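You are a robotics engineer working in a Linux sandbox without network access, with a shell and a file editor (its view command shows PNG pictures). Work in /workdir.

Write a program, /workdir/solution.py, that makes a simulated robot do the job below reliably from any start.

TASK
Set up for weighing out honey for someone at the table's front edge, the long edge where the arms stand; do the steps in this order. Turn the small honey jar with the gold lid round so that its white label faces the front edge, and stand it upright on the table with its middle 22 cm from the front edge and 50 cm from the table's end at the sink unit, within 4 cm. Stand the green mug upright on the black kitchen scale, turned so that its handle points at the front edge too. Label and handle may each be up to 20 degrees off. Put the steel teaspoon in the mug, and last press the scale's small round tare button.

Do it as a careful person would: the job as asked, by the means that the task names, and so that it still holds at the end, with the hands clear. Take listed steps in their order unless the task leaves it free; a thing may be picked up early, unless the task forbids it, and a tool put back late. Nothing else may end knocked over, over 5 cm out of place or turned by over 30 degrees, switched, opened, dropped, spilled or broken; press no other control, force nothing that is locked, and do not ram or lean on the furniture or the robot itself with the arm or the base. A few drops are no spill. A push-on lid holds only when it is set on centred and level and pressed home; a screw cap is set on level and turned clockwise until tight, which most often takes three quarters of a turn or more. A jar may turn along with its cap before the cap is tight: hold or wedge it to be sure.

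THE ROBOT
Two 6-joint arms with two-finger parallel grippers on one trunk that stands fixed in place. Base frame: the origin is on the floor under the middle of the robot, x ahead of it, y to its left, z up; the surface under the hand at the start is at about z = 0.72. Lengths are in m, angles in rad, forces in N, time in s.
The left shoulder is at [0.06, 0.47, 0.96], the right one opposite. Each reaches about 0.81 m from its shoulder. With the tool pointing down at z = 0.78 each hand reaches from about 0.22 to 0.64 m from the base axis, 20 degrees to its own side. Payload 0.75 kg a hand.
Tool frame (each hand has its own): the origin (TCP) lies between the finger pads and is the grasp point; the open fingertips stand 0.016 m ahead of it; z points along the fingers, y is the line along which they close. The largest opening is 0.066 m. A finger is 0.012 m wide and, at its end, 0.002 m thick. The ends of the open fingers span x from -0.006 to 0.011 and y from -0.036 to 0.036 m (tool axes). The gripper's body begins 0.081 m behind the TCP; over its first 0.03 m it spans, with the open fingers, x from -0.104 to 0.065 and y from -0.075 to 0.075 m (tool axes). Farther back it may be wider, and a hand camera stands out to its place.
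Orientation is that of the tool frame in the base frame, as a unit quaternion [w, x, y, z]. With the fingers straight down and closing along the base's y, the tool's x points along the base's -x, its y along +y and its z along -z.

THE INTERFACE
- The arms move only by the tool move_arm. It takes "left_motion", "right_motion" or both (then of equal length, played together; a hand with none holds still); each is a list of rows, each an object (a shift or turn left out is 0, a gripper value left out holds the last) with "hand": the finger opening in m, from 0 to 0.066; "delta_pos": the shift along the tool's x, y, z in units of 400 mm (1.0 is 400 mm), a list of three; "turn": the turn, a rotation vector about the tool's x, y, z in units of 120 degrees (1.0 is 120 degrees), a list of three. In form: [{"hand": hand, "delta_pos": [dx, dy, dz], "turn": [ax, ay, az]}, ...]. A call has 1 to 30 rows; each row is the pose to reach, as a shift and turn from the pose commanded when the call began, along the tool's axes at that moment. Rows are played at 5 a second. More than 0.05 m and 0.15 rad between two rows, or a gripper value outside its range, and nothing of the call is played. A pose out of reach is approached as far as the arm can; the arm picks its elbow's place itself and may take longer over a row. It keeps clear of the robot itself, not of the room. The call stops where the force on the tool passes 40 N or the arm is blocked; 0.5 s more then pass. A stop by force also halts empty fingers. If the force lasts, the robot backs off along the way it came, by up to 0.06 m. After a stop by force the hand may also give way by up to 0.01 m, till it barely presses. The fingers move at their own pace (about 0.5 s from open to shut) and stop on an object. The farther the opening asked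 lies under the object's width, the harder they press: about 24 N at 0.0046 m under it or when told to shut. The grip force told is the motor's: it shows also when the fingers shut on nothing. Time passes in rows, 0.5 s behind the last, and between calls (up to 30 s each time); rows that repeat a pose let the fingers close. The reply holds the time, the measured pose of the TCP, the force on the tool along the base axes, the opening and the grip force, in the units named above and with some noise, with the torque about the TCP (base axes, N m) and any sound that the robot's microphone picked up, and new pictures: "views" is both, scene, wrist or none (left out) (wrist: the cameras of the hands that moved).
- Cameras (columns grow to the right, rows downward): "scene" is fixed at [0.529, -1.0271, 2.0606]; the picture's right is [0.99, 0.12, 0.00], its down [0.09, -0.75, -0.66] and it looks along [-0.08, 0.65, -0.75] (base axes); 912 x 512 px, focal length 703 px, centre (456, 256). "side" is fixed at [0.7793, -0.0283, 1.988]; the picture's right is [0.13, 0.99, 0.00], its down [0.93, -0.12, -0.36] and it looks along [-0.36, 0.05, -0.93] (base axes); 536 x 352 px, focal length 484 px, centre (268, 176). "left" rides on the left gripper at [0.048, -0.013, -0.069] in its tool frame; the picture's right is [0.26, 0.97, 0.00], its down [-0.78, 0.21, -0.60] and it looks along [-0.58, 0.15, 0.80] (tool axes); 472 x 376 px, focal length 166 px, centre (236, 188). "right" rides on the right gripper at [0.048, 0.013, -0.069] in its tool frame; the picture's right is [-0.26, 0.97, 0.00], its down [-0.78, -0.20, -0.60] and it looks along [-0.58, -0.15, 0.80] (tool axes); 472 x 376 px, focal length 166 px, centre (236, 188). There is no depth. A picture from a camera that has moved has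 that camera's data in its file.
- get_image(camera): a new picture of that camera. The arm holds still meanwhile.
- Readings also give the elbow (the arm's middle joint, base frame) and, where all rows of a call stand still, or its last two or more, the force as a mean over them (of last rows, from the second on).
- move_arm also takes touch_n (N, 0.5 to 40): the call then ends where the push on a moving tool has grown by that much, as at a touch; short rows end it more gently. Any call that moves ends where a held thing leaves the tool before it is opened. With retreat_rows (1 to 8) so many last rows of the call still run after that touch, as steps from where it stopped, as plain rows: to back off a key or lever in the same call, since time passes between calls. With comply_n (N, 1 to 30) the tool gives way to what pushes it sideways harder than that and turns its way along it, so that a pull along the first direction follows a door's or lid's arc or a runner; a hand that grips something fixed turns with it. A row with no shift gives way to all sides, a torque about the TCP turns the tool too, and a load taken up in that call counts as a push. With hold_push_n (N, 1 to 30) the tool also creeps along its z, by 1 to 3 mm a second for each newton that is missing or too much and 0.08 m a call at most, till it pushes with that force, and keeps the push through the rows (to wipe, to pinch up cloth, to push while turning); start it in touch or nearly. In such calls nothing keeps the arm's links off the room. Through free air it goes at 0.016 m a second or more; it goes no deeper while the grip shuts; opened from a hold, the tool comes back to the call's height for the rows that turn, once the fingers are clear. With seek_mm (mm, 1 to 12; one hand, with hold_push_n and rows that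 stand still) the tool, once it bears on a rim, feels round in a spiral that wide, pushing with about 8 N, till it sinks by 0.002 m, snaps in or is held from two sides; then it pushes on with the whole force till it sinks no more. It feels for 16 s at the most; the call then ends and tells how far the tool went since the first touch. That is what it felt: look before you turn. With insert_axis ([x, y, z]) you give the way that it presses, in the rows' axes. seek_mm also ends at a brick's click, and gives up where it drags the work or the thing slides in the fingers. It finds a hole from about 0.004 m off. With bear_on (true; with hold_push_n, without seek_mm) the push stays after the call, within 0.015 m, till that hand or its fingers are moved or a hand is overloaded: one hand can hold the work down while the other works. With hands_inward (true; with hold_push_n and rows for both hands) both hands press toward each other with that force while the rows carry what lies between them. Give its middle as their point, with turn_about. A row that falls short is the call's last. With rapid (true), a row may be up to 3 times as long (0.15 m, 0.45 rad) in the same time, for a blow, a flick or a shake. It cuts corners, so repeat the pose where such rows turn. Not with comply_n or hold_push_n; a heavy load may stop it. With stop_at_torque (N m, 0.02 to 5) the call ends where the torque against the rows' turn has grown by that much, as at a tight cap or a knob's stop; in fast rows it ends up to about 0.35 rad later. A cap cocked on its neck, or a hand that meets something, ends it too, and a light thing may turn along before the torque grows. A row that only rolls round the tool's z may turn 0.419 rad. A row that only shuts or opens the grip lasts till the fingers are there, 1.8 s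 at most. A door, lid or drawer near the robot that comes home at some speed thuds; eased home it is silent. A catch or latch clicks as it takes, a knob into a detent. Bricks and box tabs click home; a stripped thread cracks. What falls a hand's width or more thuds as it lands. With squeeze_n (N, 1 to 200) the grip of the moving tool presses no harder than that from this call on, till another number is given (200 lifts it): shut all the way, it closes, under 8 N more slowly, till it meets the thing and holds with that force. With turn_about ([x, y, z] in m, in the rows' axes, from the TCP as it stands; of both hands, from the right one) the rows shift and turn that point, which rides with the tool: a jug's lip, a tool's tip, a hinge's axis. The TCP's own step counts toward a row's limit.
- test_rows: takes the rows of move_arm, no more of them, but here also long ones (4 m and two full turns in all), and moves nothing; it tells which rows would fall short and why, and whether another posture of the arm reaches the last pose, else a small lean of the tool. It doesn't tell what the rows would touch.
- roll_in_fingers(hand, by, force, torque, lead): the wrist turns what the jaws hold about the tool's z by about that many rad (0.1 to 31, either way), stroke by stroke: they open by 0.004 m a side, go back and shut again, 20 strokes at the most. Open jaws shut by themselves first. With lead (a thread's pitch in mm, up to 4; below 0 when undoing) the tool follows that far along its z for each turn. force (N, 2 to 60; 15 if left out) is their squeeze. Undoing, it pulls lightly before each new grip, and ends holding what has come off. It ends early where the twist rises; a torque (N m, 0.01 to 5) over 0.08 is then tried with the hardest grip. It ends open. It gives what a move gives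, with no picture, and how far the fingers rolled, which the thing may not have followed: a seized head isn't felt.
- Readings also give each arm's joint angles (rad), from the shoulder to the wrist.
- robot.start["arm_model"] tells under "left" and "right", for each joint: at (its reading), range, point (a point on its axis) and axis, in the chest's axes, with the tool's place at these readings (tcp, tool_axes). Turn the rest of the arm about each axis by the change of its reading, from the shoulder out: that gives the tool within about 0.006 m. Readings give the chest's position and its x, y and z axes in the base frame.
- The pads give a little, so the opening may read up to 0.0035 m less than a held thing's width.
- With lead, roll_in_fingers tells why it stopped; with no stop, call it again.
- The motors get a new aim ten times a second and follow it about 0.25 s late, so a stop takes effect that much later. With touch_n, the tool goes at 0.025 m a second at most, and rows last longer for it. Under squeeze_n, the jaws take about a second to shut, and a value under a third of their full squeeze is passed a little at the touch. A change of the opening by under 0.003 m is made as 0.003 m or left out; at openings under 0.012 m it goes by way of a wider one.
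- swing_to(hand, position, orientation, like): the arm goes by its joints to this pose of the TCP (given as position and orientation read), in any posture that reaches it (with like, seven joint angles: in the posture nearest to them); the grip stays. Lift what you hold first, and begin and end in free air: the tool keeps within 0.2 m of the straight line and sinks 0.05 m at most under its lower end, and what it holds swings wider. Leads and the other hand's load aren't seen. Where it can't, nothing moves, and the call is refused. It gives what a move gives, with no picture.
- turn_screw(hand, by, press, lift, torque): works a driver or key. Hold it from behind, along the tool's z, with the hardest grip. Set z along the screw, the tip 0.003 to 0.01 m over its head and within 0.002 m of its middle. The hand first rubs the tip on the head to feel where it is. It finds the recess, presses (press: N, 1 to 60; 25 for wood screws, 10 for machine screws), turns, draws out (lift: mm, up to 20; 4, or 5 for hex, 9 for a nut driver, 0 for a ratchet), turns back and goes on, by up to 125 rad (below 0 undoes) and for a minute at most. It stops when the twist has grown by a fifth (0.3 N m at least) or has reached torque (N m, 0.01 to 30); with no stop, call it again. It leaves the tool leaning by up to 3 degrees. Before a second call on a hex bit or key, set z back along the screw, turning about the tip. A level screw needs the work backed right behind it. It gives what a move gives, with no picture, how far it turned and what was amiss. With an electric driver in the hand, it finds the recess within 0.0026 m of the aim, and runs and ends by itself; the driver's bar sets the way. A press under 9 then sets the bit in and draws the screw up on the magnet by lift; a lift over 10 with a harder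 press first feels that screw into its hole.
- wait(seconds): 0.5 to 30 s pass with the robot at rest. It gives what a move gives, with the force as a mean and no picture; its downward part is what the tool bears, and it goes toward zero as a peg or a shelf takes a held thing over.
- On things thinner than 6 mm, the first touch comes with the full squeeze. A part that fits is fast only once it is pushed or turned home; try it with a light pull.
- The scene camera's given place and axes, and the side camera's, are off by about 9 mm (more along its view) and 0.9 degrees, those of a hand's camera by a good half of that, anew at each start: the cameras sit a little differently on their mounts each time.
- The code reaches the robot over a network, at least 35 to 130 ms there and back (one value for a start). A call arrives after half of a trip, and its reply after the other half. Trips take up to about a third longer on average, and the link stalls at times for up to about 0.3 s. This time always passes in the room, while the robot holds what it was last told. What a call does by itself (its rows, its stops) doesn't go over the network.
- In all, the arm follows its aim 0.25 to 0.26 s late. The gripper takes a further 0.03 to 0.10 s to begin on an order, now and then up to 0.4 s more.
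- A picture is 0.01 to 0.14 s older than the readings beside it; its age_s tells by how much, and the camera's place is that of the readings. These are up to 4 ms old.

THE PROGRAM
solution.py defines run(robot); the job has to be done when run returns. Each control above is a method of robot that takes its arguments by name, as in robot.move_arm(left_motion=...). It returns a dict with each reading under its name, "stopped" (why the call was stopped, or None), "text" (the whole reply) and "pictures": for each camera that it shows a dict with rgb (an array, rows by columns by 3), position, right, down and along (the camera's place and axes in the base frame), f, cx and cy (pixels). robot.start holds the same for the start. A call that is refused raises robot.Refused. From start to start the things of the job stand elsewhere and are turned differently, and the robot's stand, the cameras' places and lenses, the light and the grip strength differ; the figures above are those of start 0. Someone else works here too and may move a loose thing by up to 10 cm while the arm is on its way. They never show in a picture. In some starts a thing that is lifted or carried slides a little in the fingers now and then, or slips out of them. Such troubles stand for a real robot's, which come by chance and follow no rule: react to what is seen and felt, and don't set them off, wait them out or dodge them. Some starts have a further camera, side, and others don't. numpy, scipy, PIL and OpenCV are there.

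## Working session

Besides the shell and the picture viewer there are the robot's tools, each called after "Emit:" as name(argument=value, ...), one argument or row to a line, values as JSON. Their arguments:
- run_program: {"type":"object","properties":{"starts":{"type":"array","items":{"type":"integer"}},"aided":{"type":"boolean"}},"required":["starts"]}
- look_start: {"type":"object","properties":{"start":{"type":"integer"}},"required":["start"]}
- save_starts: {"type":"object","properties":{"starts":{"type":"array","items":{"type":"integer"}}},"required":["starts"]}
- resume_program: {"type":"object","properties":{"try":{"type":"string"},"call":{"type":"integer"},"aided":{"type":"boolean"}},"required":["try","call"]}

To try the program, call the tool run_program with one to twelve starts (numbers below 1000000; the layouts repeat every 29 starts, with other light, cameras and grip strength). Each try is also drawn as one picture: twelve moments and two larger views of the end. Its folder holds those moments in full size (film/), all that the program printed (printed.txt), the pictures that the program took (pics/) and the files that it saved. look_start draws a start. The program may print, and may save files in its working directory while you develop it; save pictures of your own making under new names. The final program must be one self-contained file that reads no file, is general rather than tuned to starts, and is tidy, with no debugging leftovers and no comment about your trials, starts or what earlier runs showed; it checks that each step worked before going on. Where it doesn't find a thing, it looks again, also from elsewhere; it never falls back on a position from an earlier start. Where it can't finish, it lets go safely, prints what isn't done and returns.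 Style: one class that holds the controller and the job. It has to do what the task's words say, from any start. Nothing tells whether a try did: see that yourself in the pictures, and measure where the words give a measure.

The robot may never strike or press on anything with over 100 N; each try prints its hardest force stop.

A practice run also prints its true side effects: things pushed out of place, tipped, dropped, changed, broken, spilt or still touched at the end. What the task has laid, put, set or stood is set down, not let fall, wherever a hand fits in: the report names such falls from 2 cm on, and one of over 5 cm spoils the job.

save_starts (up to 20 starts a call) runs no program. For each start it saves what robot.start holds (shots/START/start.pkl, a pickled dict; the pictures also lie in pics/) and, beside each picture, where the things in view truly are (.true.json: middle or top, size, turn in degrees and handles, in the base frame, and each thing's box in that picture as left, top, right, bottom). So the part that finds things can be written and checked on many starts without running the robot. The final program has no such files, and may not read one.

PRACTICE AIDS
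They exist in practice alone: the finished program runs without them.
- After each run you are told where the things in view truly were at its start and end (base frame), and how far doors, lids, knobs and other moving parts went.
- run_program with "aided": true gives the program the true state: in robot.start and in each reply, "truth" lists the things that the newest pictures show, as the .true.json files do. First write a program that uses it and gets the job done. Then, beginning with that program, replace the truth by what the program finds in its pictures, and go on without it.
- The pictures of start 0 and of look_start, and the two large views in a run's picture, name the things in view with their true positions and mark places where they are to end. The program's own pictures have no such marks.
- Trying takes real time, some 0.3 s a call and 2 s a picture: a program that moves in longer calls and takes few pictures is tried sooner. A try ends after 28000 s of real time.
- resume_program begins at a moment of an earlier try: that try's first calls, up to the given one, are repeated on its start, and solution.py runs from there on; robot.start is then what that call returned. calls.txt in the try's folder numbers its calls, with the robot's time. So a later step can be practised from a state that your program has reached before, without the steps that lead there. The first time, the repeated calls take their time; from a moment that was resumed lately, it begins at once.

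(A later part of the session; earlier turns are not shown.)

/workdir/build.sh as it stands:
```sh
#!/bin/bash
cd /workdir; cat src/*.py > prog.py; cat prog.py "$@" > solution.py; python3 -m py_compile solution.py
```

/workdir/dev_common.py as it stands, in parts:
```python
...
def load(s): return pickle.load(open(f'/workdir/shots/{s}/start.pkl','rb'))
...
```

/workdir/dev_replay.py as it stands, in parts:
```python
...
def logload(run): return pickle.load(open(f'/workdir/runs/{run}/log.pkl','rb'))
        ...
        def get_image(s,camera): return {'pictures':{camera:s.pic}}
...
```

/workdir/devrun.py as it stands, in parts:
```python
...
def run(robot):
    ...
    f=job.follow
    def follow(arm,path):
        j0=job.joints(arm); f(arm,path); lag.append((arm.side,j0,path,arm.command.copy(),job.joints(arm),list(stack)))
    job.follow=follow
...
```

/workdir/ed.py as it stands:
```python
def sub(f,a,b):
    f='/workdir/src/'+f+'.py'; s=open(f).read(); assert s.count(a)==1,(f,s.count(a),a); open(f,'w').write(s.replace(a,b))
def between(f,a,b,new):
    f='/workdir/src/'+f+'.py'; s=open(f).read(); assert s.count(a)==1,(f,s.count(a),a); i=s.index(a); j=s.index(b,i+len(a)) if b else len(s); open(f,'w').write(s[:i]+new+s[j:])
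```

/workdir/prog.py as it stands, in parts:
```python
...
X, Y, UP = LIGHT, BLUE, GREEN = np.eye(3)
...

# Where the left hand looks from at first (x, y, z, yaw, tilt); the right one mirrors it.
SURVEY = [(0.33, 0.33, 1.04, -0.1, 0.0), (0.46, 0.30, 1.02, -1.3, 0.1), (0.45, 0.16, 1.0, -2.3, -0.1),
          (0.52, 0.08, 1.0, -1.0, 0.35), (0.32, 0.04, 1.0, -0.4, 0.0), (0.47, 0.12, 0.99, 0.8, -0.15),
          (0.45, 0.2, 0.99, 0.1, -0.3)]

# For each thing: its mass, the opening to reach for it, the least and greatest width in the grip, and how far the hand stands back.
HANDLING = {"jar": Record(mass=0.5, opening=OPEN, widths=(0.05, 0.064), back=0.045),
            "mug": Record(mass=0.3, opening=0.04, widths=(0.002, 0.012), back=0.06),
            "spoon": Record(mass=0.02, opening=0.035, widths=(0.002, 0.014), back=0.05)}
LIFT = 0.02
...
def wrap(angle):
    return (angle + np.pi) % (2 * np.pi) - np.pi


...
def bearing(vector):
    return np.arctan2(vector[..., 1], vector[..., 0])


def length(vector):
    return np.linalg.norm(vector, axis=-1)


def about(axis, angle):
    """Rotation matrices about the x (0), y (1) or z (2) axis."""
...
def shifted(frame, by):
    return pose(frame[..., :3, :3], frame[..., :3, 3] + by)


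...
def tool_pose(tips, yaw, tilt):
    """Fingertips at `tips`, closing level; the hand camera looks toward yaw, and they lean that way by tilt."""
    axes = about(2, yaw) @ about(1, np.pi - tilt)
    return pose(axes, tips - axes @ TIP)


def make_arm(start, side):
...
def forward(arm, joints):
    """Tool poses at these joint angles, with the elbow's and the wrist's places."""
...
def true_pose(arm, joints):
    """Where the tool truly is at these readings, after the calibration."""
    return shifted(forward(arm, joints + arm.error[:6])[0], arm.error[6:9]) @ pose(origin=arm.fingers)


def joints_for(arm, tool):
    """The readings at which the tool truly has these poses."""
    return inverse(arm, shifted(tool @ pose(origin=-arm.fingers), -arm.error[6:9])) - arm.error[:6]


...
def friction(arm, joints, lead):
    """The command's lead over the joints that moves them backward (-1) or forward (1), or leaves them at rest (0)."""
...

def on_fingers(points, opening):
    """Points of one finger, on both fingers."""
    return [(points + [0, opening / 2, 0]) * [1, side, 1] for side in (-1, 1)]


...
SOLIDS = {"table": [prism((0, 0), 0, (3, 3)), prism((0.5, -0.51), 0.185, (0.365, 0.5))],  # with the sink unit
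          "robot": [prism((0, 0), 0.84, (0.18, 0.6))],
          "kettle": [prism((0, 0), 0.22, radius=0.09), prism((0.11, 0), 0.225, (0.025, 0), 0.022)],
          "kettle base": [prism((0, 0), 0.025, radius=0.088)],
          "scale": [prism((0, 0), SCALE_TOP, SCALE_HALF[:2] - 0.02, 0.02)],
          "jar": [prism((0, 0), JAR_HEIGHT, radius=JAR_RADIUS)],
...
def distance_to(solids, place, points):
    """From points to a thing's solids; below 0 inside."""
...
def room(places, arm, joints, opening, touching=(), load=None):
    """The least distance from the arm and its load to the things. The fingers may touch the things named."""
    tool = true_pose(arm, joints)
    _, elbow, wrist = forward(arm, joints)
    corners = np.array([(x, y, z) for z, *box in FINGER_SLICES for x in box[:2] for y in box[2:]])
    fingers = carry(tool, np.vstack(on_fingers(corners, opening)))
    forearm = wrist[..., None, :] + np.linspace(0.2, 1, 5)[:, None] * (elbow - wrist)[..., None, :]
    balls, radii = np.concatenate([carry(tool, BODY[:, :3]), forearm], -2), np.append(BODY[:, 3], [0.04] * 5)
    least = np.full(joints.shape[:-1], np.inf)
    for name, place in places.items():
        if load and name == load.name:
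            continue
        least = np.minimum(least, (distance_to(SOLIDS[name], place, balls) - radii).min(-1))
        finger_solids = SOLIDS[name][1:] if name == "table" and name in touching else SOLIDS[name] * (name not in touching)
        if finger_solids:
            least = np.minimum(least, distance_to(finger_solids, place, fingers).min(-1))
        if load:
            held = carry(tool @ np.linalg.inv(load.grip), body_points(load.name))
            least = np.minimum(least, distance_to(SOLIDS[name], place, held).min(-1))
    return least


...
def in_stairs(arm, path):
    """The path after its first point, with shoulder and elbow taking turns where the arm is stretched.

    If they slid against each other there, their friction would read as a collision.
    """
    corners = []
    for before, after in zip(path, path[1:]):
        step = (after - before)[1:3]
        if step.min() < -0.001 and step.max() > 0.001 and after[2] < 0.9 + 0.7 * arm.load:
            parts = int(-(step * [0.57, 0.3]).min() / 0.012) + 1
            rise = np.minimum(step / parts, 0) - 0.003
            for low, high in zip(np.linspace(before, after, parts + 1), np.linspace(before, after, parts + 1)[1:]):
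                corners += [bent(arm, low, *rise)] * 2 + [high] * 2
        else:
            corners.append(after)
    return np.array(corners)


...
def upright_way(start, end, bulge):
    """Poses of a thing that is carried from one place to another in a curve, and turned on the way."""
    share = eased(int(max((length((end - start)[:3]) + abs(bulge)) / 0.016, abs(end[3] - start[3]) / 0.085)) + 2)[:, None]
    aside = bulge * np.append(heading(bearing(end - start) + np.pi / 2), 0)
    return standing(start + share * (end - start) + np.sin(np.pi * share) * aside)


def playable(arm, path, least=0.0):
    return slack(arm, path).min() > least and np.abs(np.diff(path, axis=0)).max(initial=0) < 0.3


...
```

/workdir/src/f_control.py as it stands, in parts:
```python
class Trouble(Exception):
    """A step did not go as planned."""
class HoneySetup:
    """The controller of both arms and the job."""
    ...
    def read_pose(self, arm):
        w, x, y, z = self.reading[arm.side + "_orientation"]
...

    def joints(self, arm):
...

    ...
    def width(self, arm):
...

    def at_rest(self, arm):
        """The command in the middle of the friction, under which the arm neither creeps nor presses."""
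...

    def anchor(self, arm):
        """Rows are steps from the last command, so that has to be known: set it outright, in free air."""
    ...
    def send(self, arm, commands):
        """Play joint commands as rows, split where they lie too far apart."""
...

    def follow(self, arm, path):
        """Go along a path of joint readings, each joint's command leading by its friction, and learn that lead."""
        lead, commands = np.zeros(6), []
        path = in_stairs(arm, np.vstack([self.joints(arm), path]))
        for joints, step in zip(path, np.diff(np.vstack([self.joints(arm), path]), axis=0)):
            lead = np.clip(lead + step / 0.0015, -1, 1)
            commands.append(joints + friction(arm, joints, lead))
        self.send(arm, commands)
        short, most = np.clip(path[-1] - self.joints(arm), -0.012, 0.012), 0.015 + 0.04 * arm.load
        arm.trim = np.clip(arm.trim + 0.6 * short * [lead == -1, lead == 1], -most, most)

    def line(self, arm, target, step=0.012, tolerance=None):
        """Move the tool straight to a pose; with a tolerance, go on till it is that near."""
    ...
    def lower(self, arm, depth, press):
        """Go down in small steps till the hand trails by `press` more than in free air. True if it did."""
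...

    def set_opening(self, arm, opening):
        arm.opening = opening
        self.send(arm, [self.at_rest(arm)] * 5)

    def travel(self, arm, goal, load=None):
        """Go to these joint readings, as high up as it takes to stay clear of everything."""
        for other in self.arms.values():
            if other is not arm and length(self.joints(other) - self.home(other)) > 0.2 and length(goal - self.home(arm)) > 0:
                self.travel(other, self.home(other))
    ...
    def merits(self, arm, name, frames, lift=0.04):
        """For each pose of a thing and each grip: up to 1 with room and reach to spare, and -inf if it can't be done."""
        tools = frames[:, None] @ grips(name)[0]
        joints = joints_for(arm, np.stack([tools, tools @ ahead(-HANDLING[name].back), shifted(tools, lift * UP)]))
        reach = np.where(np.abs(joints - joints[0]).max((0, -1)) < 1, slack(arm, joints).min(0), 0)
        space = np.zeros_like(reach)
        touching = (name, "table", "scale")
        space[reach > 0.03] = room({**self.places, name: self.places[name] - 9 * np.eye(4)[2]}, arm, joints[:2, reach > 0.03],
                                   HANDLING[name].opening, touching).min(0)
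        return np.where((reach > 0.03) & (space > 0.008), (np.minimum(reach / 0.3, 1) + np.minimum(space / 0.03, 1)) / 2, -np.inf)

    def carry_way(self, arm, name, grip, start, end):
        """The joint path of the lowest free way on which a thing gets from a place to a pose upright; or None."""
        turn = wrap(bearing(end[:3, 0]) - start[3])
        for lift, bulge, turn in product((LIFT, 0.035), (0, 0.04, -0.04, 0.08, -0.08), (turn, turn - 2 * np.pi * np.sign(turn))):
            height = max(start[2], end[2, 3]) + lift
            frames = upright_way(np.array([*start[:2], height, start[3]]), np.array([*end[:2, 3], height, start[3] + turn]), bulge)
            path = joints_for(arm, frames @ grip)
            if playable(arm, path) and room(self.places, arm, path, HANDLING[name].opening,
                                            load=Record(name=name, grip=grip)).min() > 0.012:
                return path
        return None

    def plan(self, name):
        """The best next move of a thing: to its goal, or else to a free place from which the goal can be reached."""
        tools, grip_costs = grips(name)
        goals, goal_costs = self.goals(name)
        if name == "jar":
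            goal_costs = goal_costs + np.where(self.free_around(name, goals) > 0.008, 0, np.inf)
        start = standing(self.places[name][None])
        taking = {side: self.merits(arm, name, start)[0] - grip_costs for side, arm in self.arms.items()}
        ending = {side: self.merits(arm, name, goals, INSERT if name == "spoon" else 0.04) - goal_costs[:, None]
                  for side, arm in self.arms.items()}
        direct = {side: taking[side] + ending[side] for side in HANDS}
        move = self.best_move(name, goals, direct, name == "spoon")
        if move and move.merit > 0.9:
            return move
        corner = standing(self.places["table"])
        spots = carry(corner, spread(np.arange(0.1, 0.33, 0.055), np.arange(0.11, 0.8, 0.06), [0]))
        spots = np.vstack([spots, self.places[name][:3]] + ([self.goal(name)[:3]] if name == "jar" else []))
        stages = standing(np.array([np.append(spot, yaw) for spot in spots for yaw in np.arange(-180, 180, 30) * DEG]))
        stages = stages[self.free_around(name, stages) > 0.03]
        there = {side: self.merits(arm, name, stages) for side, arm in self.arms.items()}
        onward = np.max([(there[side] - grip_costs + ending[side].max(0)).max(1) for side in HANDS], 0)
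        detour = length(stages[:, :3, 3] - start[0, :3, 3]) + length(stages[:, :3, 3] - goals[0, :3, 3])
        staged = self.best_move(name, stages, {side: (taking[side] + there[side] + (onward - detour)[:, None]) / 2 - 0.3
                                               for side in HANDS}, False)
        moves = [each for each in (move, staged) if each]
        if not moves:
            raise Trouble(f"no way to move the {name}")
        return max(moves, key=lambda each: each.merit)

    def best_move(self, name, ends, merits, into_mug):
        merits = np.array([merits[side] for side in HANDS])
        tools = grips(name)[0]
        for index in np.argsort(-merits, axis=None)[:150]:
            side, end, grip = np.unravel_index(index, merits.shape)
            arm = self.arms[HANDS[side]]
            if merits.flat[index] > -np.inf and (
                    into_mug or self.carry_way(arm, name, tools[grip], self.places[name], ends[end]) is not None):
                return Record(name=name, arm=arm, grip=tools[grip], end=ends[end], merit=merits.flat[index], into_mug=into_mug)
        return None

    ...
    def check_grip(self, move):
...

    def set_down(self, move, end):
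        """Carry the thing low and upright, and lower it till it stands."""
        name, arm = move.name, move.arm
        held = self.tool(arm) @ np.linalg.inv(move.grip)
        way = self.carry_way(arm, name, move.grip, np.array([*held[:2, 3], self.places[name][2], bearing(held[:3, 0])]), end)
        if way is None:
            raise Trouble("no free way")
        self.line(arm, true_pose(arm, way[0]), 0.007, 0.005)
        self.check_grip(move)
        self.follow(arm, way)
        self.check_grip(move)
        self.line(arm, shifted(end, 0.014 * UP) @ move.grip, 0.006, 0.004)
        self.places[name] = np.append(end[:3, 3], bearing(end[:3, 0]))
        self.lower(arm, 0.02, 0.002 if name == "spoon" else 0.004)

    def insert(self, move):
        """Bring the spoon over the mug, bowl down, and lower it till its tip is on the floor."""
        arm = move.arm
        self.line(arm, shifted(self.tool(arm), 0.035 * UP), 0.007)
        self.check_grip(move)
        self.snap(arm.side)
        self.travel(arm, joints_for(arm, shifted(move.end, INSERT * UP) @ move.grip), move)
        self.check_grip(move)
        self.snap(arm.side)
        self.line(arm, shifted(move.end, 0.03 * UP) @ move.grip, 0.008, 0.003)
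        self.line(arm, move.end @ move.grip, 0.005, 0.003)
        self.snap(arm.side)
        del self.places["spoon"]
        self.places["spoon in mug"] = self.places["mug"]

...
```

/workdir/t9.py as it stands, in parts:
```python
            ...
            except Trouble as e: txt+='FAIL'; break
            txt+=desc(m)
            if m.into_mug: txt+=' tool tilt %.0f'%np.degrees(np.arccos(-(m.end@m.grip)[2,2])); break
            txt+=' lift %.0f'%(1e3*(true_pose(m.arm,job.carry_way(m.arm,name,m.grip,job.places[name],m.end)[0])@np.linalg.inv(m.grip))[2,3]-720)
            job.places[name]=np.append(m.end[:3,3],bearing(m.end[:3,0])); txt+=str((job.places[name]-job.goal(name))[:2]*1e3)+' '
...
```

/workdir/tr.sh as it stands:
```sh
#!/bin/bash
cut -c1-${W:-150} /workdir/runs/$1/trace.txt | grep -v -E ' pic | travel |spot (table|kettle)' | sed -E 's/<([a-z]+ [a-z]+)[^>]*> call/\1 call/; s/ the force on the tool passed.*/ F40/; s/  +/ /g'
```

View /workdir/runs/010_start4/film.png

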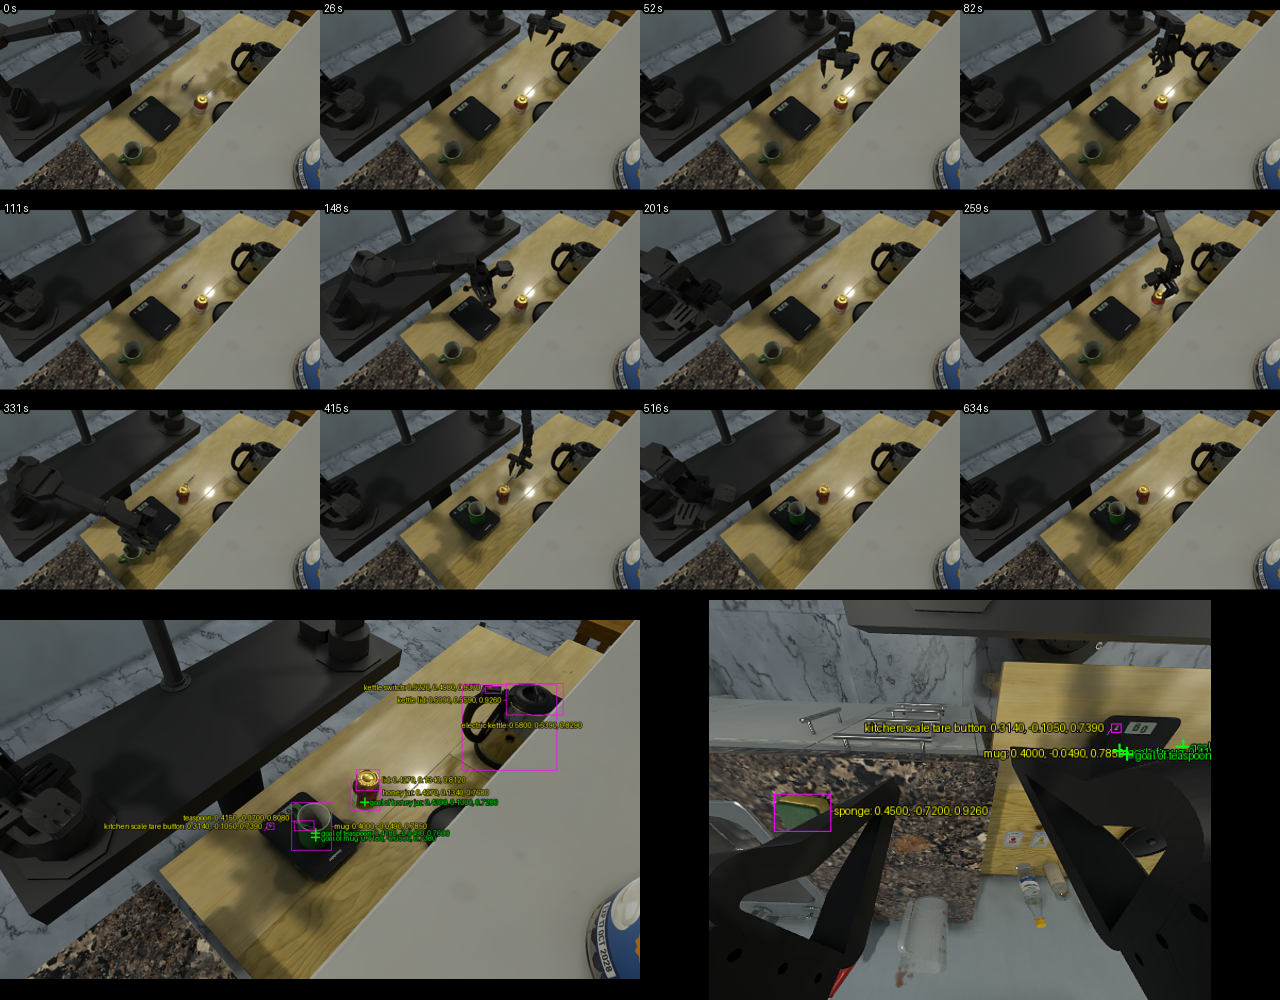

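```bash
cd /workdir && cat > t16.py <<'EOF'
from t11 import *
np.set_printoptions(precision=0,suppress=True,linewidth=190)
L=logload(sys.argv[1]); arm=make_arm(L['start'],'left')
for side,j0,path,cmd,j1,stack in L['lag']:
    if any('set_down' in s for s in stack):
        print(side,stack[-1][10:14],'q',np.degrees(j0),'want',(path[-1]-j0)*1e3,'got',(j1-j0)*1e3,'lag',(cmd-j1)*1e3)
EOF
python3 t16.py 010_start0;python3 t16.py 010_start4; sed -n 86,94p runs/010_start0/calls.txt | cut -c1-400
```

```text
left jar  q [-34.  50.  63. -19.  37.  27.] want [  3. -43.  30. -23. -27.  14.] got [  3. -10.  27. -18. -25.  13.] lag [  3. -51.   2. -10.  -9.   8.]
left jar  q [-32.  47.  62. -10.  63.  68.] want [ -1. -18. -32.   1.  61.  20.] got [ -2.  -5. -39.   5.  64.  21.] lag [ -0. -90. -17.  -3.  -0.  -1.]
left jar  q [-32.  47.  60. -10.  66.  69.] want [  2. -13.   7.  -4.  -3.  -1.] got [-0. -1. -2.  2.  2. -4.] lag [  3. -27.   2.  -8.  -9.   2.]
left jar  q [-32.  47.  60. -10.  66.  69.] want [-174.  -71.  121.  101.  221. 1543.] got [-176.  -80.  124.  104.  214. 1539.] lag [ -1. -12.  -4.  -2.   1.   3.]
left jar  q [-42.  42.  67.  -4.  79. 157.] want [ 2. 17.  3. -3. -7.  5.] got [  1.   8.   5.  -6. -11.   3.] lag [  3. -11.  -4.  -3.   2.   3.]
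left jar  q [-42.  43.  67.  -4.  78. 157.] want [ 1. 10. -2.  2.  4.  1.] got [ 1. 10.  2.  3. -1.  1.] lag [  1. -16.  -8.  -1.   5.   2.]
right mug  q [ 26.  41.  77.   2.  63. -74.] want [  7. -61. -29.   1.  85.  39.] got [  6. -61. -40.   0.  86.  34.] lag [  3. -61. -11.   3.   2.   9.]
right mug  q [ 26.  38.  74.   2.  68. -72.] want [ 322.  137. -244.    1.  118. 1648.] got [ 325.  137. -242.   -0.  116. 1651.] lag [  0. -13.  -2.   3.  -0.   4.]
right mug  q [45. 46. 60.  2. 74. 23.] want [ -3.   7.   5.   1. -12.  -3.] got [  1.   6.   4.  -1. -11.   0.] lag [ -6. -12.   0.   5.  -2.  -3.]
left spoo q [-15.  29. 131. -70.  26. -42.] want [  -2.  -75.   13.  107.   17. -123.] got [  -2.  -68.    8.  112.   19. -129.] lag [ -4. -41.   7.  -0.   3.  -2.]
left spoo q [-15.  25. 131. -64.  27. -50.] want [ 2. -8.  8. -6. -2. 10.] got [  5.  -6.   8. -15.   0.  18.] lag [  1. -40.   5.   5.  -3.  -8.]
left spoo q [-14.  25. 132. -64.  27. -49.] want [ -3.  19.  -2. -22. -10.  27.] got [ -1.  19.  -3. -25.  -9.  27.] lag [ -6.  -1. -13.   5.  -3.  -5.]
86 236.4 s move_arm
87 238.0 s move_arm
88 241.0 s move_arm
89 242.6 s move_arm
90 243.3 s swing_to
91 245.9 s move_arm
92 246.8 s swing_to
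93 247.5 s move_arm
94 249.1 s move_arm
```

```bash
cd /workdir && python3 - <<'EOF'
import pickle, numpy as np
L=pickle.load(open('runs/010_start0/log.pkl','rb')); s=L['start']
am={k:{a:np.array(b).tolist() for a,b in v.items()} for k,v in s['arm_model'].items()}
open('exp6.py','w').write('''

AM=%r
def run(robot):
    np.set_printoptions(precision=0,suppress=True,linewidth=170)
    class R: start={**robot.start,'arm_model':AM,'pictures':dict(left=0,right=0)}; move_arm=robot.move_arm; swing_to=robot.swing_to
    job=HoneySetup(R); arm=job.arms['left']; arm.opening=0.0; out=[]
    job.anchor(arm); q0=job.joints(arm); out.append(str(np.degrees(q0)))
    def go(l2,l3,n=1):
        q=job.joints(arm); c=q.copy(); c[1]+=l2/1e3; c[2]+=l3/1e3; c[3:]=q0[3:]; c[4]-=(q-q0)[1:3].sum(); c[0]=q0[0]
        try: job.send(arm,[c]*n); st=''
        except Trouble: st='STOP'
        q=job.joints(arm); out.append('cmd %%4d %%4d  q %%s lag %%s F %%s %%s'%%(l2,l3,(q-q0)[1:3]*1e3,(c-q)[1:3]*1e3,np.array(job.reading['left_force'])@about(2,q[0]),st))
        if st: job.anchor(arm)
    for l2 in (-40,-60,-80,-90,-100,-110,-120,-120): go(l2,-10)
    for l2 in (-100,-80,-60,-40,-20,-10,-5,-50): go(l2,-10)
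    for l3 in (-20,-30,-40,-20,-10,0,10,20,-10): go(-50,l3)
    for l2,l3 in ((-120,-30),(-120,-30),(-20,15),(-20,15),(-120,-30),(-20,15),(-120,-15),(-50,15),(-120,-15),(-50,15),(-80,15),(-90,15)): go(l2,l3,2)
    print('\\n'.join(out))
'''%am)
EOF
./build.sh exp6.py
```

```text
(no output)
```

Emit:
resume_program(
  try="010_start0",
  call=87,
  aided=true,
)

```text
start 0: the program ran to its end; ended at 277 s after 43 calls; force stops 5, the hardest at 40 N; side effects: honey jar/cap is still touched; picture: runs/011_start0/film.png
truly, at the start (base frame, m): honey jar middle [0.585, 0.06, 0.768], turned -52.0 degrees; pale worktable top top [0.578, 0.36, 0.72], turned -90.0 degrees; mug middle [0.489, -0.249, 0.767], turned -18.0 degrees; kitchen scale pan top [0.418, -0.05, 0.738], turned -90.0 degrees; teaspoon middle [0.367, 0.281, 0.727], turned 44.0 degrees; kitchen scale tare button middle [0.314, -0.105, 0.739], slid to -0.0 (shut 0.0, open 0.002); kitchen scale middle [0.4, -0.05, 0.729], turned -90.0 degrees; lid middle [0.585, 0.06, 0.812], turned -52.0 degrees; tear strip middle [0.671, -0.151, 0.725], turned -90.0 degrees; kettle switch middle [0.522, 0.498, 0.937], turned to 0.0 degrees (shut 0.0, open 14.0)
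truly, at the end (base frame, m): honey jar middle [0.584, 0.061, 0.768], turned -52.0 degrees; pale worktable top top [0.578, 0.36, 0.72], turned -90.0 degrees; mug middle [0.489, -0.249, 0.767], turned -18.0 degrees; kitchen scale pan top [0.418, -0.05, 0.738], turned -90.0 degrees; teaspoon middle [0.367, 0.281, 0.727], turned 44.0 degrees; kitchen scale tare button middle [0.314, -0.105, 0.739], slid to -0.0 (shut 0.0, open 0.002); lid middle [0.584, 0.061, 0.813], turned -52.0 degrees; kettle base middle [0.68, 0.22, 0.732], turned -90.0 degrees; kitchen scale middle [0.4, -0.05, 0.729], turned -90.0 degrees; tear strip middle [0.671, -0.151, 0.725], turned -90.0 degrees; drink sachet middle [0.712, -0.15, 0.725], turned -90.0 degrees; sugar pourer middle [0.87, -0.06, 0.787], turned -70.0 degrees; kettle base cord middle [0.883, 0.135, 0.741]; tear strip middle [0.672, -0.25, 0.725], turned -90.0 degrees; drink sachet middle [0.713, -0.25, 0.725], turned -90.0 degrees; kettle plug middle [0.942, 0.08, 0.86], turned -90.0 degrees
truly, parts that move: kitchen scale tare button slides from 0 (shut) to 2 (open) mm: -0 at the start, -0 to -0 on the way, -0 at the end; kettle switch turns from 0 (shut) to 14 (open) degrees: 0 at the start, 0 to 0 on the way, 0 at the end; kettle lid turns from 0 (shut) to 78 (open) degrees: -0 at the start, -0 to -0 on the way, -0 at the end; top left sink unit drawer slides from 0 (shut) to 475 (open) mm: 0 at the start, 0 to 0 on the way, 0 at the end
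[-34.  53.  58. -19.  37.  28.]
cmd  -40  -10  q [-0.  1.] lag [-40. -11.] F [ 7. -1. -6.] 
cmd  -60  -10  q [-1.  1.] lag [-60. -10.] F [ 23.  -0. -11.] 
cmd  -80  -10  q [-2.  1.] lag [-79. -10.] F [ 36.   0. -14.] 
cmd  -90  -10  q [-2. -0.] lag [-91.  -9.] F [5. 1. 0.] STOP
cmd -100  -10  q [-4.  4.] lag [-98. -13.] F [ 21.   0. -18.] 
cmd -110  -10  q [-4.  5.] lag [-110.  -12.] F [-0.  1. -0.] STOP
cmd -120  -10  q [-4.  5.] lag [-120.   -9.] F [ 4. -0.  1.] STOP
cmd -120  -10  q [-5.  6.] lag [-120.  -10.] F [ 26.   0. -23.] 
cmd -100  -10  q [-5.  5.] lag [-100.   -9.] F [ 4. -0. -0.] STOP
cmd  -80  -10  q [-6.  7.] lag [-79. -11.] F [ 24.   1. -13.] 
cmd  -60  -10  q [-5.  5.] lag [-60.  -8.] F [ -7.  -0. -11.] 
cmd  -40  -10  q [-6.  6.] lag [-39. -11.] F [ 5.  1. -4.] 
cmd  -20  -10  q [-6.  7.] lag [-20. -11.] F [-7. -0.  0.] 
cmd  -10  -10  q [-4.  5.] lag [-12.  -8.] F [-24.   0.   2.] 
cmd   -5  -10  q [-2.  2.] lag [-7. -7.] F [-11.   1.   7.] 
cmd  -50  -10  q [-3.  3.] lag [-50. -10.] F [-12.   0.  -7.] 
cmd  -50  -20  q [-4. -2.] lag [-49. -15.] F [-17.  -1.  -8.] 
cmd  -50  -30  q [ -4. -10.] lag [-50. -22.] F [-13.   1.  -8.] 
cmd  -50  -40  q [ -4. -33.] lag [-50. -17.] F [-18.  -0.  -8.] 
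cmd  -50  -20  q [ -4. -41.] lag [-50. -12.] F [-18.  -1.  -8.] 
cmd  -50  -10  q [ -4. -40.] lag [-50. -10.] F [-1. -0. -8.] 
cmd  -50    0  q [ -3. -42.] lag [-51.   1.] F [14.  1. -7.] 
cmd  -50   10  q [ -4. -27.] lag [-49.  -5.] F [11.  1. -7.] 
cmd  -50   20  q [-3. -9.] lag [-51.   2.] F [21.  0. -6.] 
cmd  -50  -10  q [-4. -5.] lag [-49. -14.] F [11. -0. -7.] 
cmd -120  -30  q [ -5. -23.] lag [-120.  -11.] F [ 22.  -0. -25.] 
cmd -120  -30  q [ -7. -32.] lag [-118.  -22.] F [ 24.   0. -25.] 
cmd  -20   15  q [ -6. -14.] lag [-21.  -3.] F [-3.  0. -1.] 
cmd  -20   15  q [ -1. -10.] lag [-24.  11.] F [5. 2. 2.] 
cmd -120  -30  q [ -3. -23.] lag [-118.  -17.] F [ 22.   1. -24.] 
cmd  -20   15  q [-2. -4.] lag [-21.  -4.] F [ 4. -0.  1.] 
cmd -120  -15  q [ -4. -12.] lag [-119.   -8.] F [ 28.   1. -22.] 
cmd  -50   15  q [ -5. -10.] lag [-49.  13.] F [ 3.  0. -2.] STOP
cmd -120  -15  q [ -4. -20.] lag [-120.   -6.] F [ 33.   1. -23.] 
cmd  -50   15  q [  6. -18.] lag [-60.  13.] F [ 7.  1. 21.] 
cmd  -80   15  q [ 2. -6.] lag [-76.   4.] F [15.  1. 16.] 
cmd  -90   15  q [ 2. -8.] lag [-90.  16.] F [15.  0. 12.]
```

```bash
cd /workdir && python3 - <<'EOF'
s=open('exp6.py').read()
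i=s.index("        q=job.joints(arm); out.append(")
s=s[:i]+'''        q=job.joints(arm); r=job.reading; W=np.r_[r['left_force'],r['left_ft_torque']]
        tr=[t for t in robot.get_image(camera='left')['truth'] if t['name']=='honey jar']
        out.append('cmd %4d %4d  q %s lag %s F %s T %s z %.1f jar %s w %.1f %s'%(l2,l3,(q-q0)*1e3,(c-q)*1e3,W[:3]@about(2,q[0]),100*W[3:]@about(2,q[0]),1e3*job.read_pose(arm)[2,3],tr and np.array(tr[0]['centre'])*1e3,job.width(arm)*1e3,st))
        if st: job.anchor(arm)
    for l2,l3 in ((-30,-10),(-50,-30),(-50,-40),(-50,-40),(-50,-40),(-80,-30),(-100,-30),(-120,-30),(-130,-30),(-140,-35),(-150,-35),(-60,-10),(-20,-10),(-10,-10)): go(l2,l3,2)
    print('\\n'.join(out))
'''
open('exp6.py','w').write(s)
EOF
./build.sh exp6.py
```

```text
(no output)
```

Emit:
resume_program(
  try="010_start0",
  call=87,
  aided=true,
)

```text
start 0: the program ran to its end; ended at 257 s after 32 calls; force stops 3, the hardest at 40 N; side effects: honey jar/cap is still touched; honey jar does not stay where it was left; honey jar/cap does not stay where it was left; picture: runs/012_start0/film.png
truly, at the start (base frame, m): honey jar middle [0.585, 0.06, 0.768], turned -52.0 degrees; pale worktable top top [0.578, 0.36, 0.72], turned -90.0 degrees; mug middle [0.489, -0.249, 0.767], turned -18.0 degrees; kitchen scale pan top [0.418, -0.05, 0.738], turned -90.0 degrees; teaspoon middle [0.367, 0.281, 0.727], turned 44.0 degrees; kitchen scale tare button middle [0.314, -0.105, 0.739], slid to -0.0 (shut 0.0, open 0.002); kitchen scale middle [0.4, -0.05, 0.729], turned -90.0 degrees; lid middle [0.585, 0.06, 0.812], turned -52.0 degrees; tear strip middle [0.671, -0.151, 0.725], turned -90.0 degrees; kettle switch middle [0.522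, 0.498, 0.937], turned to 0.0 degrees (shut 0.0, open 14.0)
truly, at the end (base frame, m): honey jar middle [0.589, 0.052, 0.798], turned -54.0 degrees; pale worktable top top [0.578, 0.36, 0.72], turned -90.0 degrees; mug middle [0.489, -0.249, 0.767], turned -18.0 degrees; kitchen scale pan top [0.418, -0.05, 0.738], turned -90.0 degrees; teaspoon middle [0.367, 0.281, 0.727], turned 44.0 degrees; kitchen scale tare button middle [0.314, -0.105, 0.739], slid to -0.0 (shut 0.0, open 0.002); lid middle [0.589, 0.052, 0.843], turned -54.0 degrees; kettle base middle [0.68, 0.22, 0.732], turned -90.0 degrees; kitchen scale middle [0.4, -0.05, 0.729], turned -90.0 degrees; tear strip middle [0.671, -0.151, 0.725], turned -90.0 degrees; drink sachet middle [0.712, -0.15, 0.725], turned -90.0 degrees; sugar pourer middle [0.87, -0.06, 0.787], turned -70.0 degrees; kettle base cord middle [0.883, 0.135, 0.741]; tear strip middle [0.672, -0.25, 0.725], turned -90.0 degrees; kettle plug middle [0.942, 0.08, 0.86], turned -90.0 degrees; drink sachet middle [0.713, -0.25, 0.725], turned -90.0 degrees
truly, parts that move: kitchen scale tare button slides from 0 (shut) to 2 (open) mm: -0 at the start, -0 to -0 on the way, -0 at the end; kettle switch turns from 0 (shut) to 14 (open) degrees: 0 at the start, 0 to 0 on the way, 0 at the end
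[-34.  53.  58. -19.  37.  28.]
cmd  -30  -10  q [ 0. -1.  1. -0. -1.  0.] lag [ -0. -29. -11.   0.   1.  -0.] F [-11.  -2.  -2.] T [ -1. -52.  15.] z 823.6 jar [585.  60. 768.] w 57.2 
cmd  -50  -30  q [ 1. -0. -0. -2.  2.  6.] lag [ -1. -50. -28.   2.  -2.  -6.] F [-13.  -0. -10.] T [-13. -10.   7.] z 824.0 jar [585.  60. 768.] w 57.2 
cmd  -50  -40  q [ -0.  -1. -20.   1.   6.   2.] lag [  0. -50. -21.  -1.  -5.  -2.] F [-11.  -1. -10.] T [ 12. -33.  13.] z 831.2 jar [589.  57. 776.] w 57.2 
cmd  -50  -40  q [  0.  -1. -41.   6.  26.  -5.] lag [ -0. -50. -19.  -6.  -5.   5.] F [-16.   0.  -9.] T [ -5. -41.  15.] z 837.4 jar [591.  55. 782.] w 57.2 
cmd  -50  -40  q [ -0.  -1. -60.   5.  48.  -2.] lag [  0. -50. -21.  -5.  -6.   2.] F [-16.  -1.  -9.] T [ 10. -38.  14.] z 842.7 jar [592.  53. 788.] w 57.2 
cmd  -80  -30  q [  0.  -2. -67.   7.  62.  -3.] lag [ -0. -79. -23.  -7.  -1.   3.] F [  0.  -1. -15.] T [ 12. -38.  13.] z 844.5 jar [590.  54. 789.] w 57.2 
cmd -100  -30  q [ -0.  -5. -74.   4.  69.  -3.] lag [  0. -97. -23.  -4.  -1.   3.] F [ 19.  -0. -18.] T [ 6. -1.  0.] z 848.8 jar [591.  52. 793.] w 57.2 
cmd -120  -30  q [  1.  -5. -78.  -1.  76.   1.] lag [  -1. -120.  -25.    1.    2.   -1.] F [ 23.  -0. -25.] T [ -2. -38.  14.] z 850.1 jar [590.  52. 794.] w 57.2 
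cmd -130  -30  q [  0.  -4. -91.  13.  88.  -5.] lag [  -0. -131.  -17.  -13.   -5.    5.] F [ 3.  1. -1.] T [ -4. -35.  10.] z 852.7 jar [592.  53. 797.] w 57.2 STOP
cmd -140  -35  q [   0.   -5. -107.   19.  101.   -4.] lag [  -0. -140.  -14.  -19.  -11.    4.] F [ 4. -1. -2.] T [ -8. -38.  13.] z 858.3 jar [594.  52. 802.] w 57.2 STOP
cmd -150  -35  q [   0.   -5. -117.    9.  112.    3.] lag [  -0. -148.  -28.   -9.    1.   -3.] F [ 7.  0. -0.] T [-13.   7.  -2.] z 861.7 jar [593.  50. 806.] w 57.2 STOP
cmd  -60  -10  q [   1.   -5. -116.    5.  125.    2.] lag [ -1. -59. -12.  -5.  -3.  -2.] F [18. -0. -8.] T [6. 3. 0.] z 860.2 jar [590.  50. 804.] w 57.2 
cmd  -20  -10  q [  -0.   -5. -114.    5.  123.    2.] lag [  0. -20. -12.  -5.  -2.  -2.] F [ 4. -0. -0.] T [-13.  26.  -5.] z 859.9 jar [590.  50. 804.] w 57.2 
cmd  -10  -10  q [   1.    4. -117.    7.  127.   -2.] lag [ -1. -19.  -7.  -7.  -7.   2.] F [-0.  2.  0.] T [-12.  32.  -6.] z 854.3 jar [589.  52. 798.] w 57.2
```

```bash
cd /workdir
python3 - <<'EOF'
from ed import *
sub('b_geometry','def on_fingers','''def can_lift(arm, path, mass):
    """Whether the shoulder is strong enough wherever it has to rise, at the start of a path and along it."""
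    tool, _, wrist = forward(arm, path)
    effort = 1.5 * length((wrist - arm.shoulder)[:, :2]) + (0.6 + mass) * length((tool[:, :3, 3] - arm.shoulder)[:, :2])
    return effort[np.diff(path[:, 1], prepend=np.inf) < 0].max() < MOST_EFFORT


def on_fingers''')
sub('a_head','\n# Where the left hand looks','MOST_EFFORT = 1.34  # kg m that the shoulder can raise, with the arm\'s own weight\n\n# Where the left hand looks')
between('a_head','SURVEY =','# For each thing','''SURVEY = [(0.33, 0.33, 1.04, -0.1, 0.0), (0.46, 0.30, 1.02, -1.3, 0.1), (0.44, 0.17, 1.0, -2.3, -0.1),
          (0.50, 0.11, 0.99, -1.0, 0.35), (0.32, 0.05, 1.0, -0.4, 0.0), (0.43, 0.16, 0.98, 0.8, -0.15),
          (0.43, 0.22, 0.98, 0.1, -0.3)]

''')
sub('e_plan','after[2] < 0.9 + 0.7 * arm.load','after[2] < 0.87 + 0.5 * arm.load')
between('f_control','    def carry_way','    def plan(','''    def carry_way(self, arm, name, grip, start, end):
        """The lowest free way on which a thing gets from a place to a pose upright; or None.

        What is too heavy for the shoulder so far out is slid along the table.
        """
        turn, handling = wrap(bearing(end[:3, 0]) - start[3]), HANDLING[name]
        lifts = (LIFT, 0.035, 0.0) if name == "jar" and start[2] == end[2, 3] else (LIFT, 0.035)
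        for lift, bulge, turn in product(lifts, (0, 0.04, -0.04, 0.08, -0.08), (turn, turn - 2 * np.pi * np.sign(turn))):
            height = max(start[2], end[2, 3]) + lift
            frames = upright_way(np.array([*start[:2], height, start[3]]), np.array([*end[:2, 3], height, start[3] + turn]), bulge)
            path = joints_for(arm, frames @ grip)
            if (playable(arm, path) and (lift == 0 or can_lift(arm, path, handling.mass)) and room(
                    self.places, arm, path, handling.opening, load=Record(name=name, grip=grip)).min() > 0.012):
                return Record(path=path, slides=lift == 0)
        return None

''')
sub('f_control','self.places[name], ends[end]) is not None):','self.places[name], ends[end])):')
sub('e_plan','''            least = np.minimum(least, distance_to(SOLIDS[name], place, held).min(-1))''','''            least = np.minimum(least, distance_to(SOLIDS[name][name == "table" and load.name == "jar":], place, held).min(-1))''')
sub('f_control','''        return np.where((reach > 0.03) & (space > 0.008), (np.minimum(reach / 0.3, 1) + np.minimum(space / 0.03, 1)) / 2, -np.inf)''',
'''        merit = (np.minimum(reach / 0.3, 1) + np.minimum(space / 0.03, 1)) / 2 - 1.2 * np.maximum(1.1 - joints[0, ..., 2], 0)
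        return np.where((reach > 0.03) & (space > 0.008), merit, -np.inf)''')
between('f_control','        if way is None:','    def insert','''        if not way:
            raise Trouble("no free way")
        if way.slides:
            arm.load *= 0.2
            self.follow(arm, way.path, False)
        else:
            self.line(arm, true_pose(arm, way.path[0]), 0.007, 0.005)
            self.check_grip(move)
            self.follow(arm, way.path)
            self.check_grip(move)
            self.line(arm, shifted(end, 0.014 * UP) @ move.grip, 0.006, 0.004)
        self.places[name] = np.append(end[:3, 3], bearing(end[:3, 0]))
        self.lower(arm, 0.02, 0.002 if name == "spoon" else 0.004)

''')
sub('f_control','def follow(self, arm, path):','def follow(self, arm, path, in_air=True):')
sub('f_control','        path = in_stairs(arm, np.vstack([self.joints(arm), path]))\n','        if in_air:\n            path = in_stairs(arm, np.vstack([self.joints(arm), path]))\n')
sub('f_control','''    def set_opening(self, arm, opening):
        arm.opening = opening
        self.send(arm, [self.at_rest(arm)] * 5)
''','''    def set_opening(self, arm, opening):
        """Move the fingers, with the arm bearing on nothing."""
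        if arm.adrift:
            self.anchor(arm)
        self.send(arm, [self.joints(arm) + friction(arm, self.joints(arm), -0.4 * np.array([0, 1, 1, 0, 0, 0]))] * 2)
        arm.opening = opening
        self.send(arm, [arm.command] * 5)
''')
EOF
sed -i 's/def follow(arm,path):/def follow(arm,path,*a):/; s/f(arm,path); lag/f(arm,path,*a); lag/' devrun.py
sed -i "s/job.carry_way(m.arm,name,m.grip,job.places\[name\],m.end)\[0\]/job.carry_way(m.arm,name,m.grip,job.places[name],m.end).path[0]/" t9.py
sed -i "s/txt+=desc(m)/txt+=desc(m)+' q3 %.0f %.0f'%tuple(np.degrees(joints_for(m.arm,np.array([standing(job.places[name]),m.end])@m.grip)[:,2]))/" t9.py
./build.sh devrun.py; python3 t9.py; python3 -c "
from dev_replay import *
from dev_common import load
a=make_arm(load(0),'left')
for x,y,z,yaw,t in SURVEY: print(np.degrees(joints_for(a,tool_pose(np.array([x,y,z]),yaw,t))).round())"
```

```text
0  | jar: l t35 m1.76 q3 61 107 lift 0[0. 0.]  | mug: r t0 m2.00 q3 77 73 lift 38[0. 0.]  | spoon: l t-15 m1.63 q3 120 82 tool tilt 67 1s
1  | jar: l t12 m2.00 q3 63 68 lift -0[0. 0.]  | mug: r t0 m2.00 q3 102 68 lift 38[0. 0.]  | spoon: l t-28 m1.75 q3 76 64 tool tilt 54 1s
2  | jar: l t12 m2.00 q3 79 101 lift 20[0. 0.]  | mug: r t0 m1.88 q3 63 57 lift 38[0. 0.]  | spoon: l t-15 m1.43 q3 111 80 tool tilt 67 1s
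3  | jar: l t35 m1.22 q3 62 45 lift 0[0. 0.]  | mug: r t0 m1.65 q3 88 53 lift 38[0. 0.]  | spoon: l t-15 m1.44 q3 116 67 tool tilt 67 1s
4  | jar: l t12 m2.00 q3 66 85 lift -0[0. 0.]  | mug: r t0 m2.00 q3 83 73 lift 38[0. 0.]  | spoon: l t-28 m1.75 q3 130 64 tool tilt 54 1s
5  | jar: l t45 m1.71 q3 67 105 lift 0[0. 0.]  | mug: r t0 m2.00 q3 103 68 lift 38[0. 0.]  | spoon: l t-28 m1.75 q3 91 64 tool tilt 54 1s
6  | jar: r t12 m1.90 q3 58 68 lift -0[0. 0.]  | mug: r t0 m2.00 q3 102 112 lift 38[0. 0.]  | spoon: l t-28 m1.23 q3 99 79 lift 20[ 52. 269.] r t-28 m1.62 q3 70 137 tool tilt 54 1s
7  | jar: l t24 m1.90 q3 70 100 lift -0[0. 0.]  | mug: r t0 m2.00 q3 101 72 lift 38[0. 0.]  | spoon: l t0 m1.23 q3 116 87 tool tilt 72 1s
8  | jar: l t35 m1.19 q3 44 66 lift 0[0. 0.]  | mug: r t-12 m1.78 q3 88 65 lift 38[0. 0.]  | spoon: l t-28 m1.75 q3 96 64 tool tilt 54 1s
9  | jar: l t45 m1.68 q3 64 75 lift 0[0. 0.]  | mug: r t-12 m1.23 q3 73 66 lift 20[  -3. -211.] r t24 m1.66 q3 99 66 lift 38[0. 0.]  | spoon: l t-15 m1.25 q3 124 80 tool tilt 67 4s
10  | jar: l t12 m2.00 q3 70 96 lift 0[0. 0.]  | mug: r t0 m1.88 q3 84 57 lift 38[0. 0.]  | spoon: l t-15 m1.50 q3 62 101 tool tilt 67 1s
11  | jar: l t45 m1.71 q3 68 114 lift 0[0. 0.]  | mug: r t0 m1.89 q3 79 62 lift 38[0. 0.]  | spoon: l t-15 m1.50 q3 109 82 tool tilt 67 1s
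12  | jar: l t12 m1.91 q3 59 69 lift 0[0. 0.]  | mug: r t0 m2.00 q3 86 73 lift 38[0. 0.]  | spoon: l t0 m1.47 q3 118 81 tool tilt 72 1s
13  | jar: l t24 m1.82 q3 59 67 lift 0[0. 0.]  | mug: r t0 m1.71 q3 55 57 lift 38[0. 0.]  | spoon: l t-28 m1.54 q3 128 76 tool tilt 54 1s
14  | jar: l t45 m1.69 q3 62 96 lift 0[0. 0.]  | mug: r t0 m2.00 q3 70 72 lift 38[0. 0.]  | spoon: l t-28 m1.62 q3 113 58 tool tilt 54 1s
15  | jar: l t12 m2.00 q3 71 75 lift -0[0. 0.]  | mug: r t0 m2.00 q3 100 68 lift 38[0. 0.]  | spoon: l t0 m1.03 q3 112 122 lift 20[-58. 269.] l t-28 m1.75 q3 130 82 tool tilt 54 1s
16  | jar: l t12 m2.00 q3 64 67 lift 0[0. 0.]  | mug: r t0 m2.00 q3 92 71 lift 38[0. 0.]  | spoon: l t-28 m1.75 q3 95 82 tool tilt 54 1s
17  | jar: l t12 m2.00 q3 66 69 lift -0[0. 0.]  | mug: r t0 m2.00 q3 92 73 lift 38[0. 0.]  | spoon: l t-15 m1.57 q3 120 68 tool tilt 67 1s
18  | jar: l t12 m2.00 q3 63 88 lift 0[0. 0.]  | mug: r t0 m1.83 q3 83 57 lift 38[0. 0.]  | spoon: l t-15 m1.63 q3 85 68 tool tilt 67 1s
19  | jar: l t35 m0.98 q3 47 54 lift 0[0. 0.]  | mug: r t0 m2.00 q3 78 65 lift 38[0. 0.]  | spoon: l t-28 m1.75 q3 119 77 tool tilt 54 1s
20  | jar: l t12 m2.00 q3 65 67 lift 0[0. 0.]  | mug: r t0 m1.84 q3 86 57 lift 38[0. 0.]  | spoon: l t0 m1.47 q3 124 89 tool tilt 72 1s
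21  | jar: l t45 m1.54 q3 58 98 lift 0[0. 0.]  | mug: r t0 m2.00 q3 91 68 lift 38[0. 0.]  | spoon: l t-28 m1.73 q3 117 82 tool tilt 54 1s
22  | jar: l t45 m1.71 q3 65 75 lift 0[0. 0.]  | mug: r t0 m2.00 q3 83 73 lift 38[0. 0.]  | spoon: l t-28 m1.75 q3 143 77 tool tilt 54 1s
23  | jar: l t24 m1.90 q3 65 90 lift 0[0. 0.]  | mug: r t0 m1.88 q3 84 57 lift 38[0. 0.]  | spoon: l t-15 m1.33 q3 120 92 tool tilt 67 1s
24  | jar: l t45 m1.60 q3 60 87 lift 0[0. 0.]  | mug: r t0 m2.00 q3 95 68 lift 38[0. 0.]  | spoon: l t-28 m1.75 q3 92 72 tool tilt 54 1s
25  | jar: l t12 m2.00 q3 63 82 lift 0[0. 0.]  | mug: r t0 m2.00 q3 87 73 lift 38[0. 0.]  | spoon: l t0 m1.11 q3 100 87 tool tilt 72 1s
26  | jar: l t35 m1.80 q3 64 87 lift 0[0. 0.]  | mug: r t0 m2.00 q3 100 72 lift 38[0. 0.]  | spoon: l t-15 m1.43 q3 117 68 tool tilt 67 1s
27  | jar: l t35 m1.66 q3 57 87 lift 0[0. 0.]  | mug: r t0 m2.00 q3 85 71 lift 38[0. 0.]  | spoon: l t0 m1.34 q3 116 81 tool tilt 72 1s
28  | jar: l t35 m1.80 q3 70 72 lift 0[0. 0.]  | mug: r t24 m1.34 q3 93 56 lift 38[0. 0.]  | spoon: l t-28 m1.75 q3 135 78 tool tilt 54 1s
[-27. -10. 102.   0.  88. -21.]
[-21.  13.  78.  -5.  86.  54.]
[-41.  26.  62.   6.  92.  91.]
[-37.  30.  59.  -7.  72.  22.]
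[-58.  29.  56.   0.  94. -35.]
[-36.  26.  65.  -9.  90. -81.]
[-29.  30.  61. -10. 103. -36.]
```

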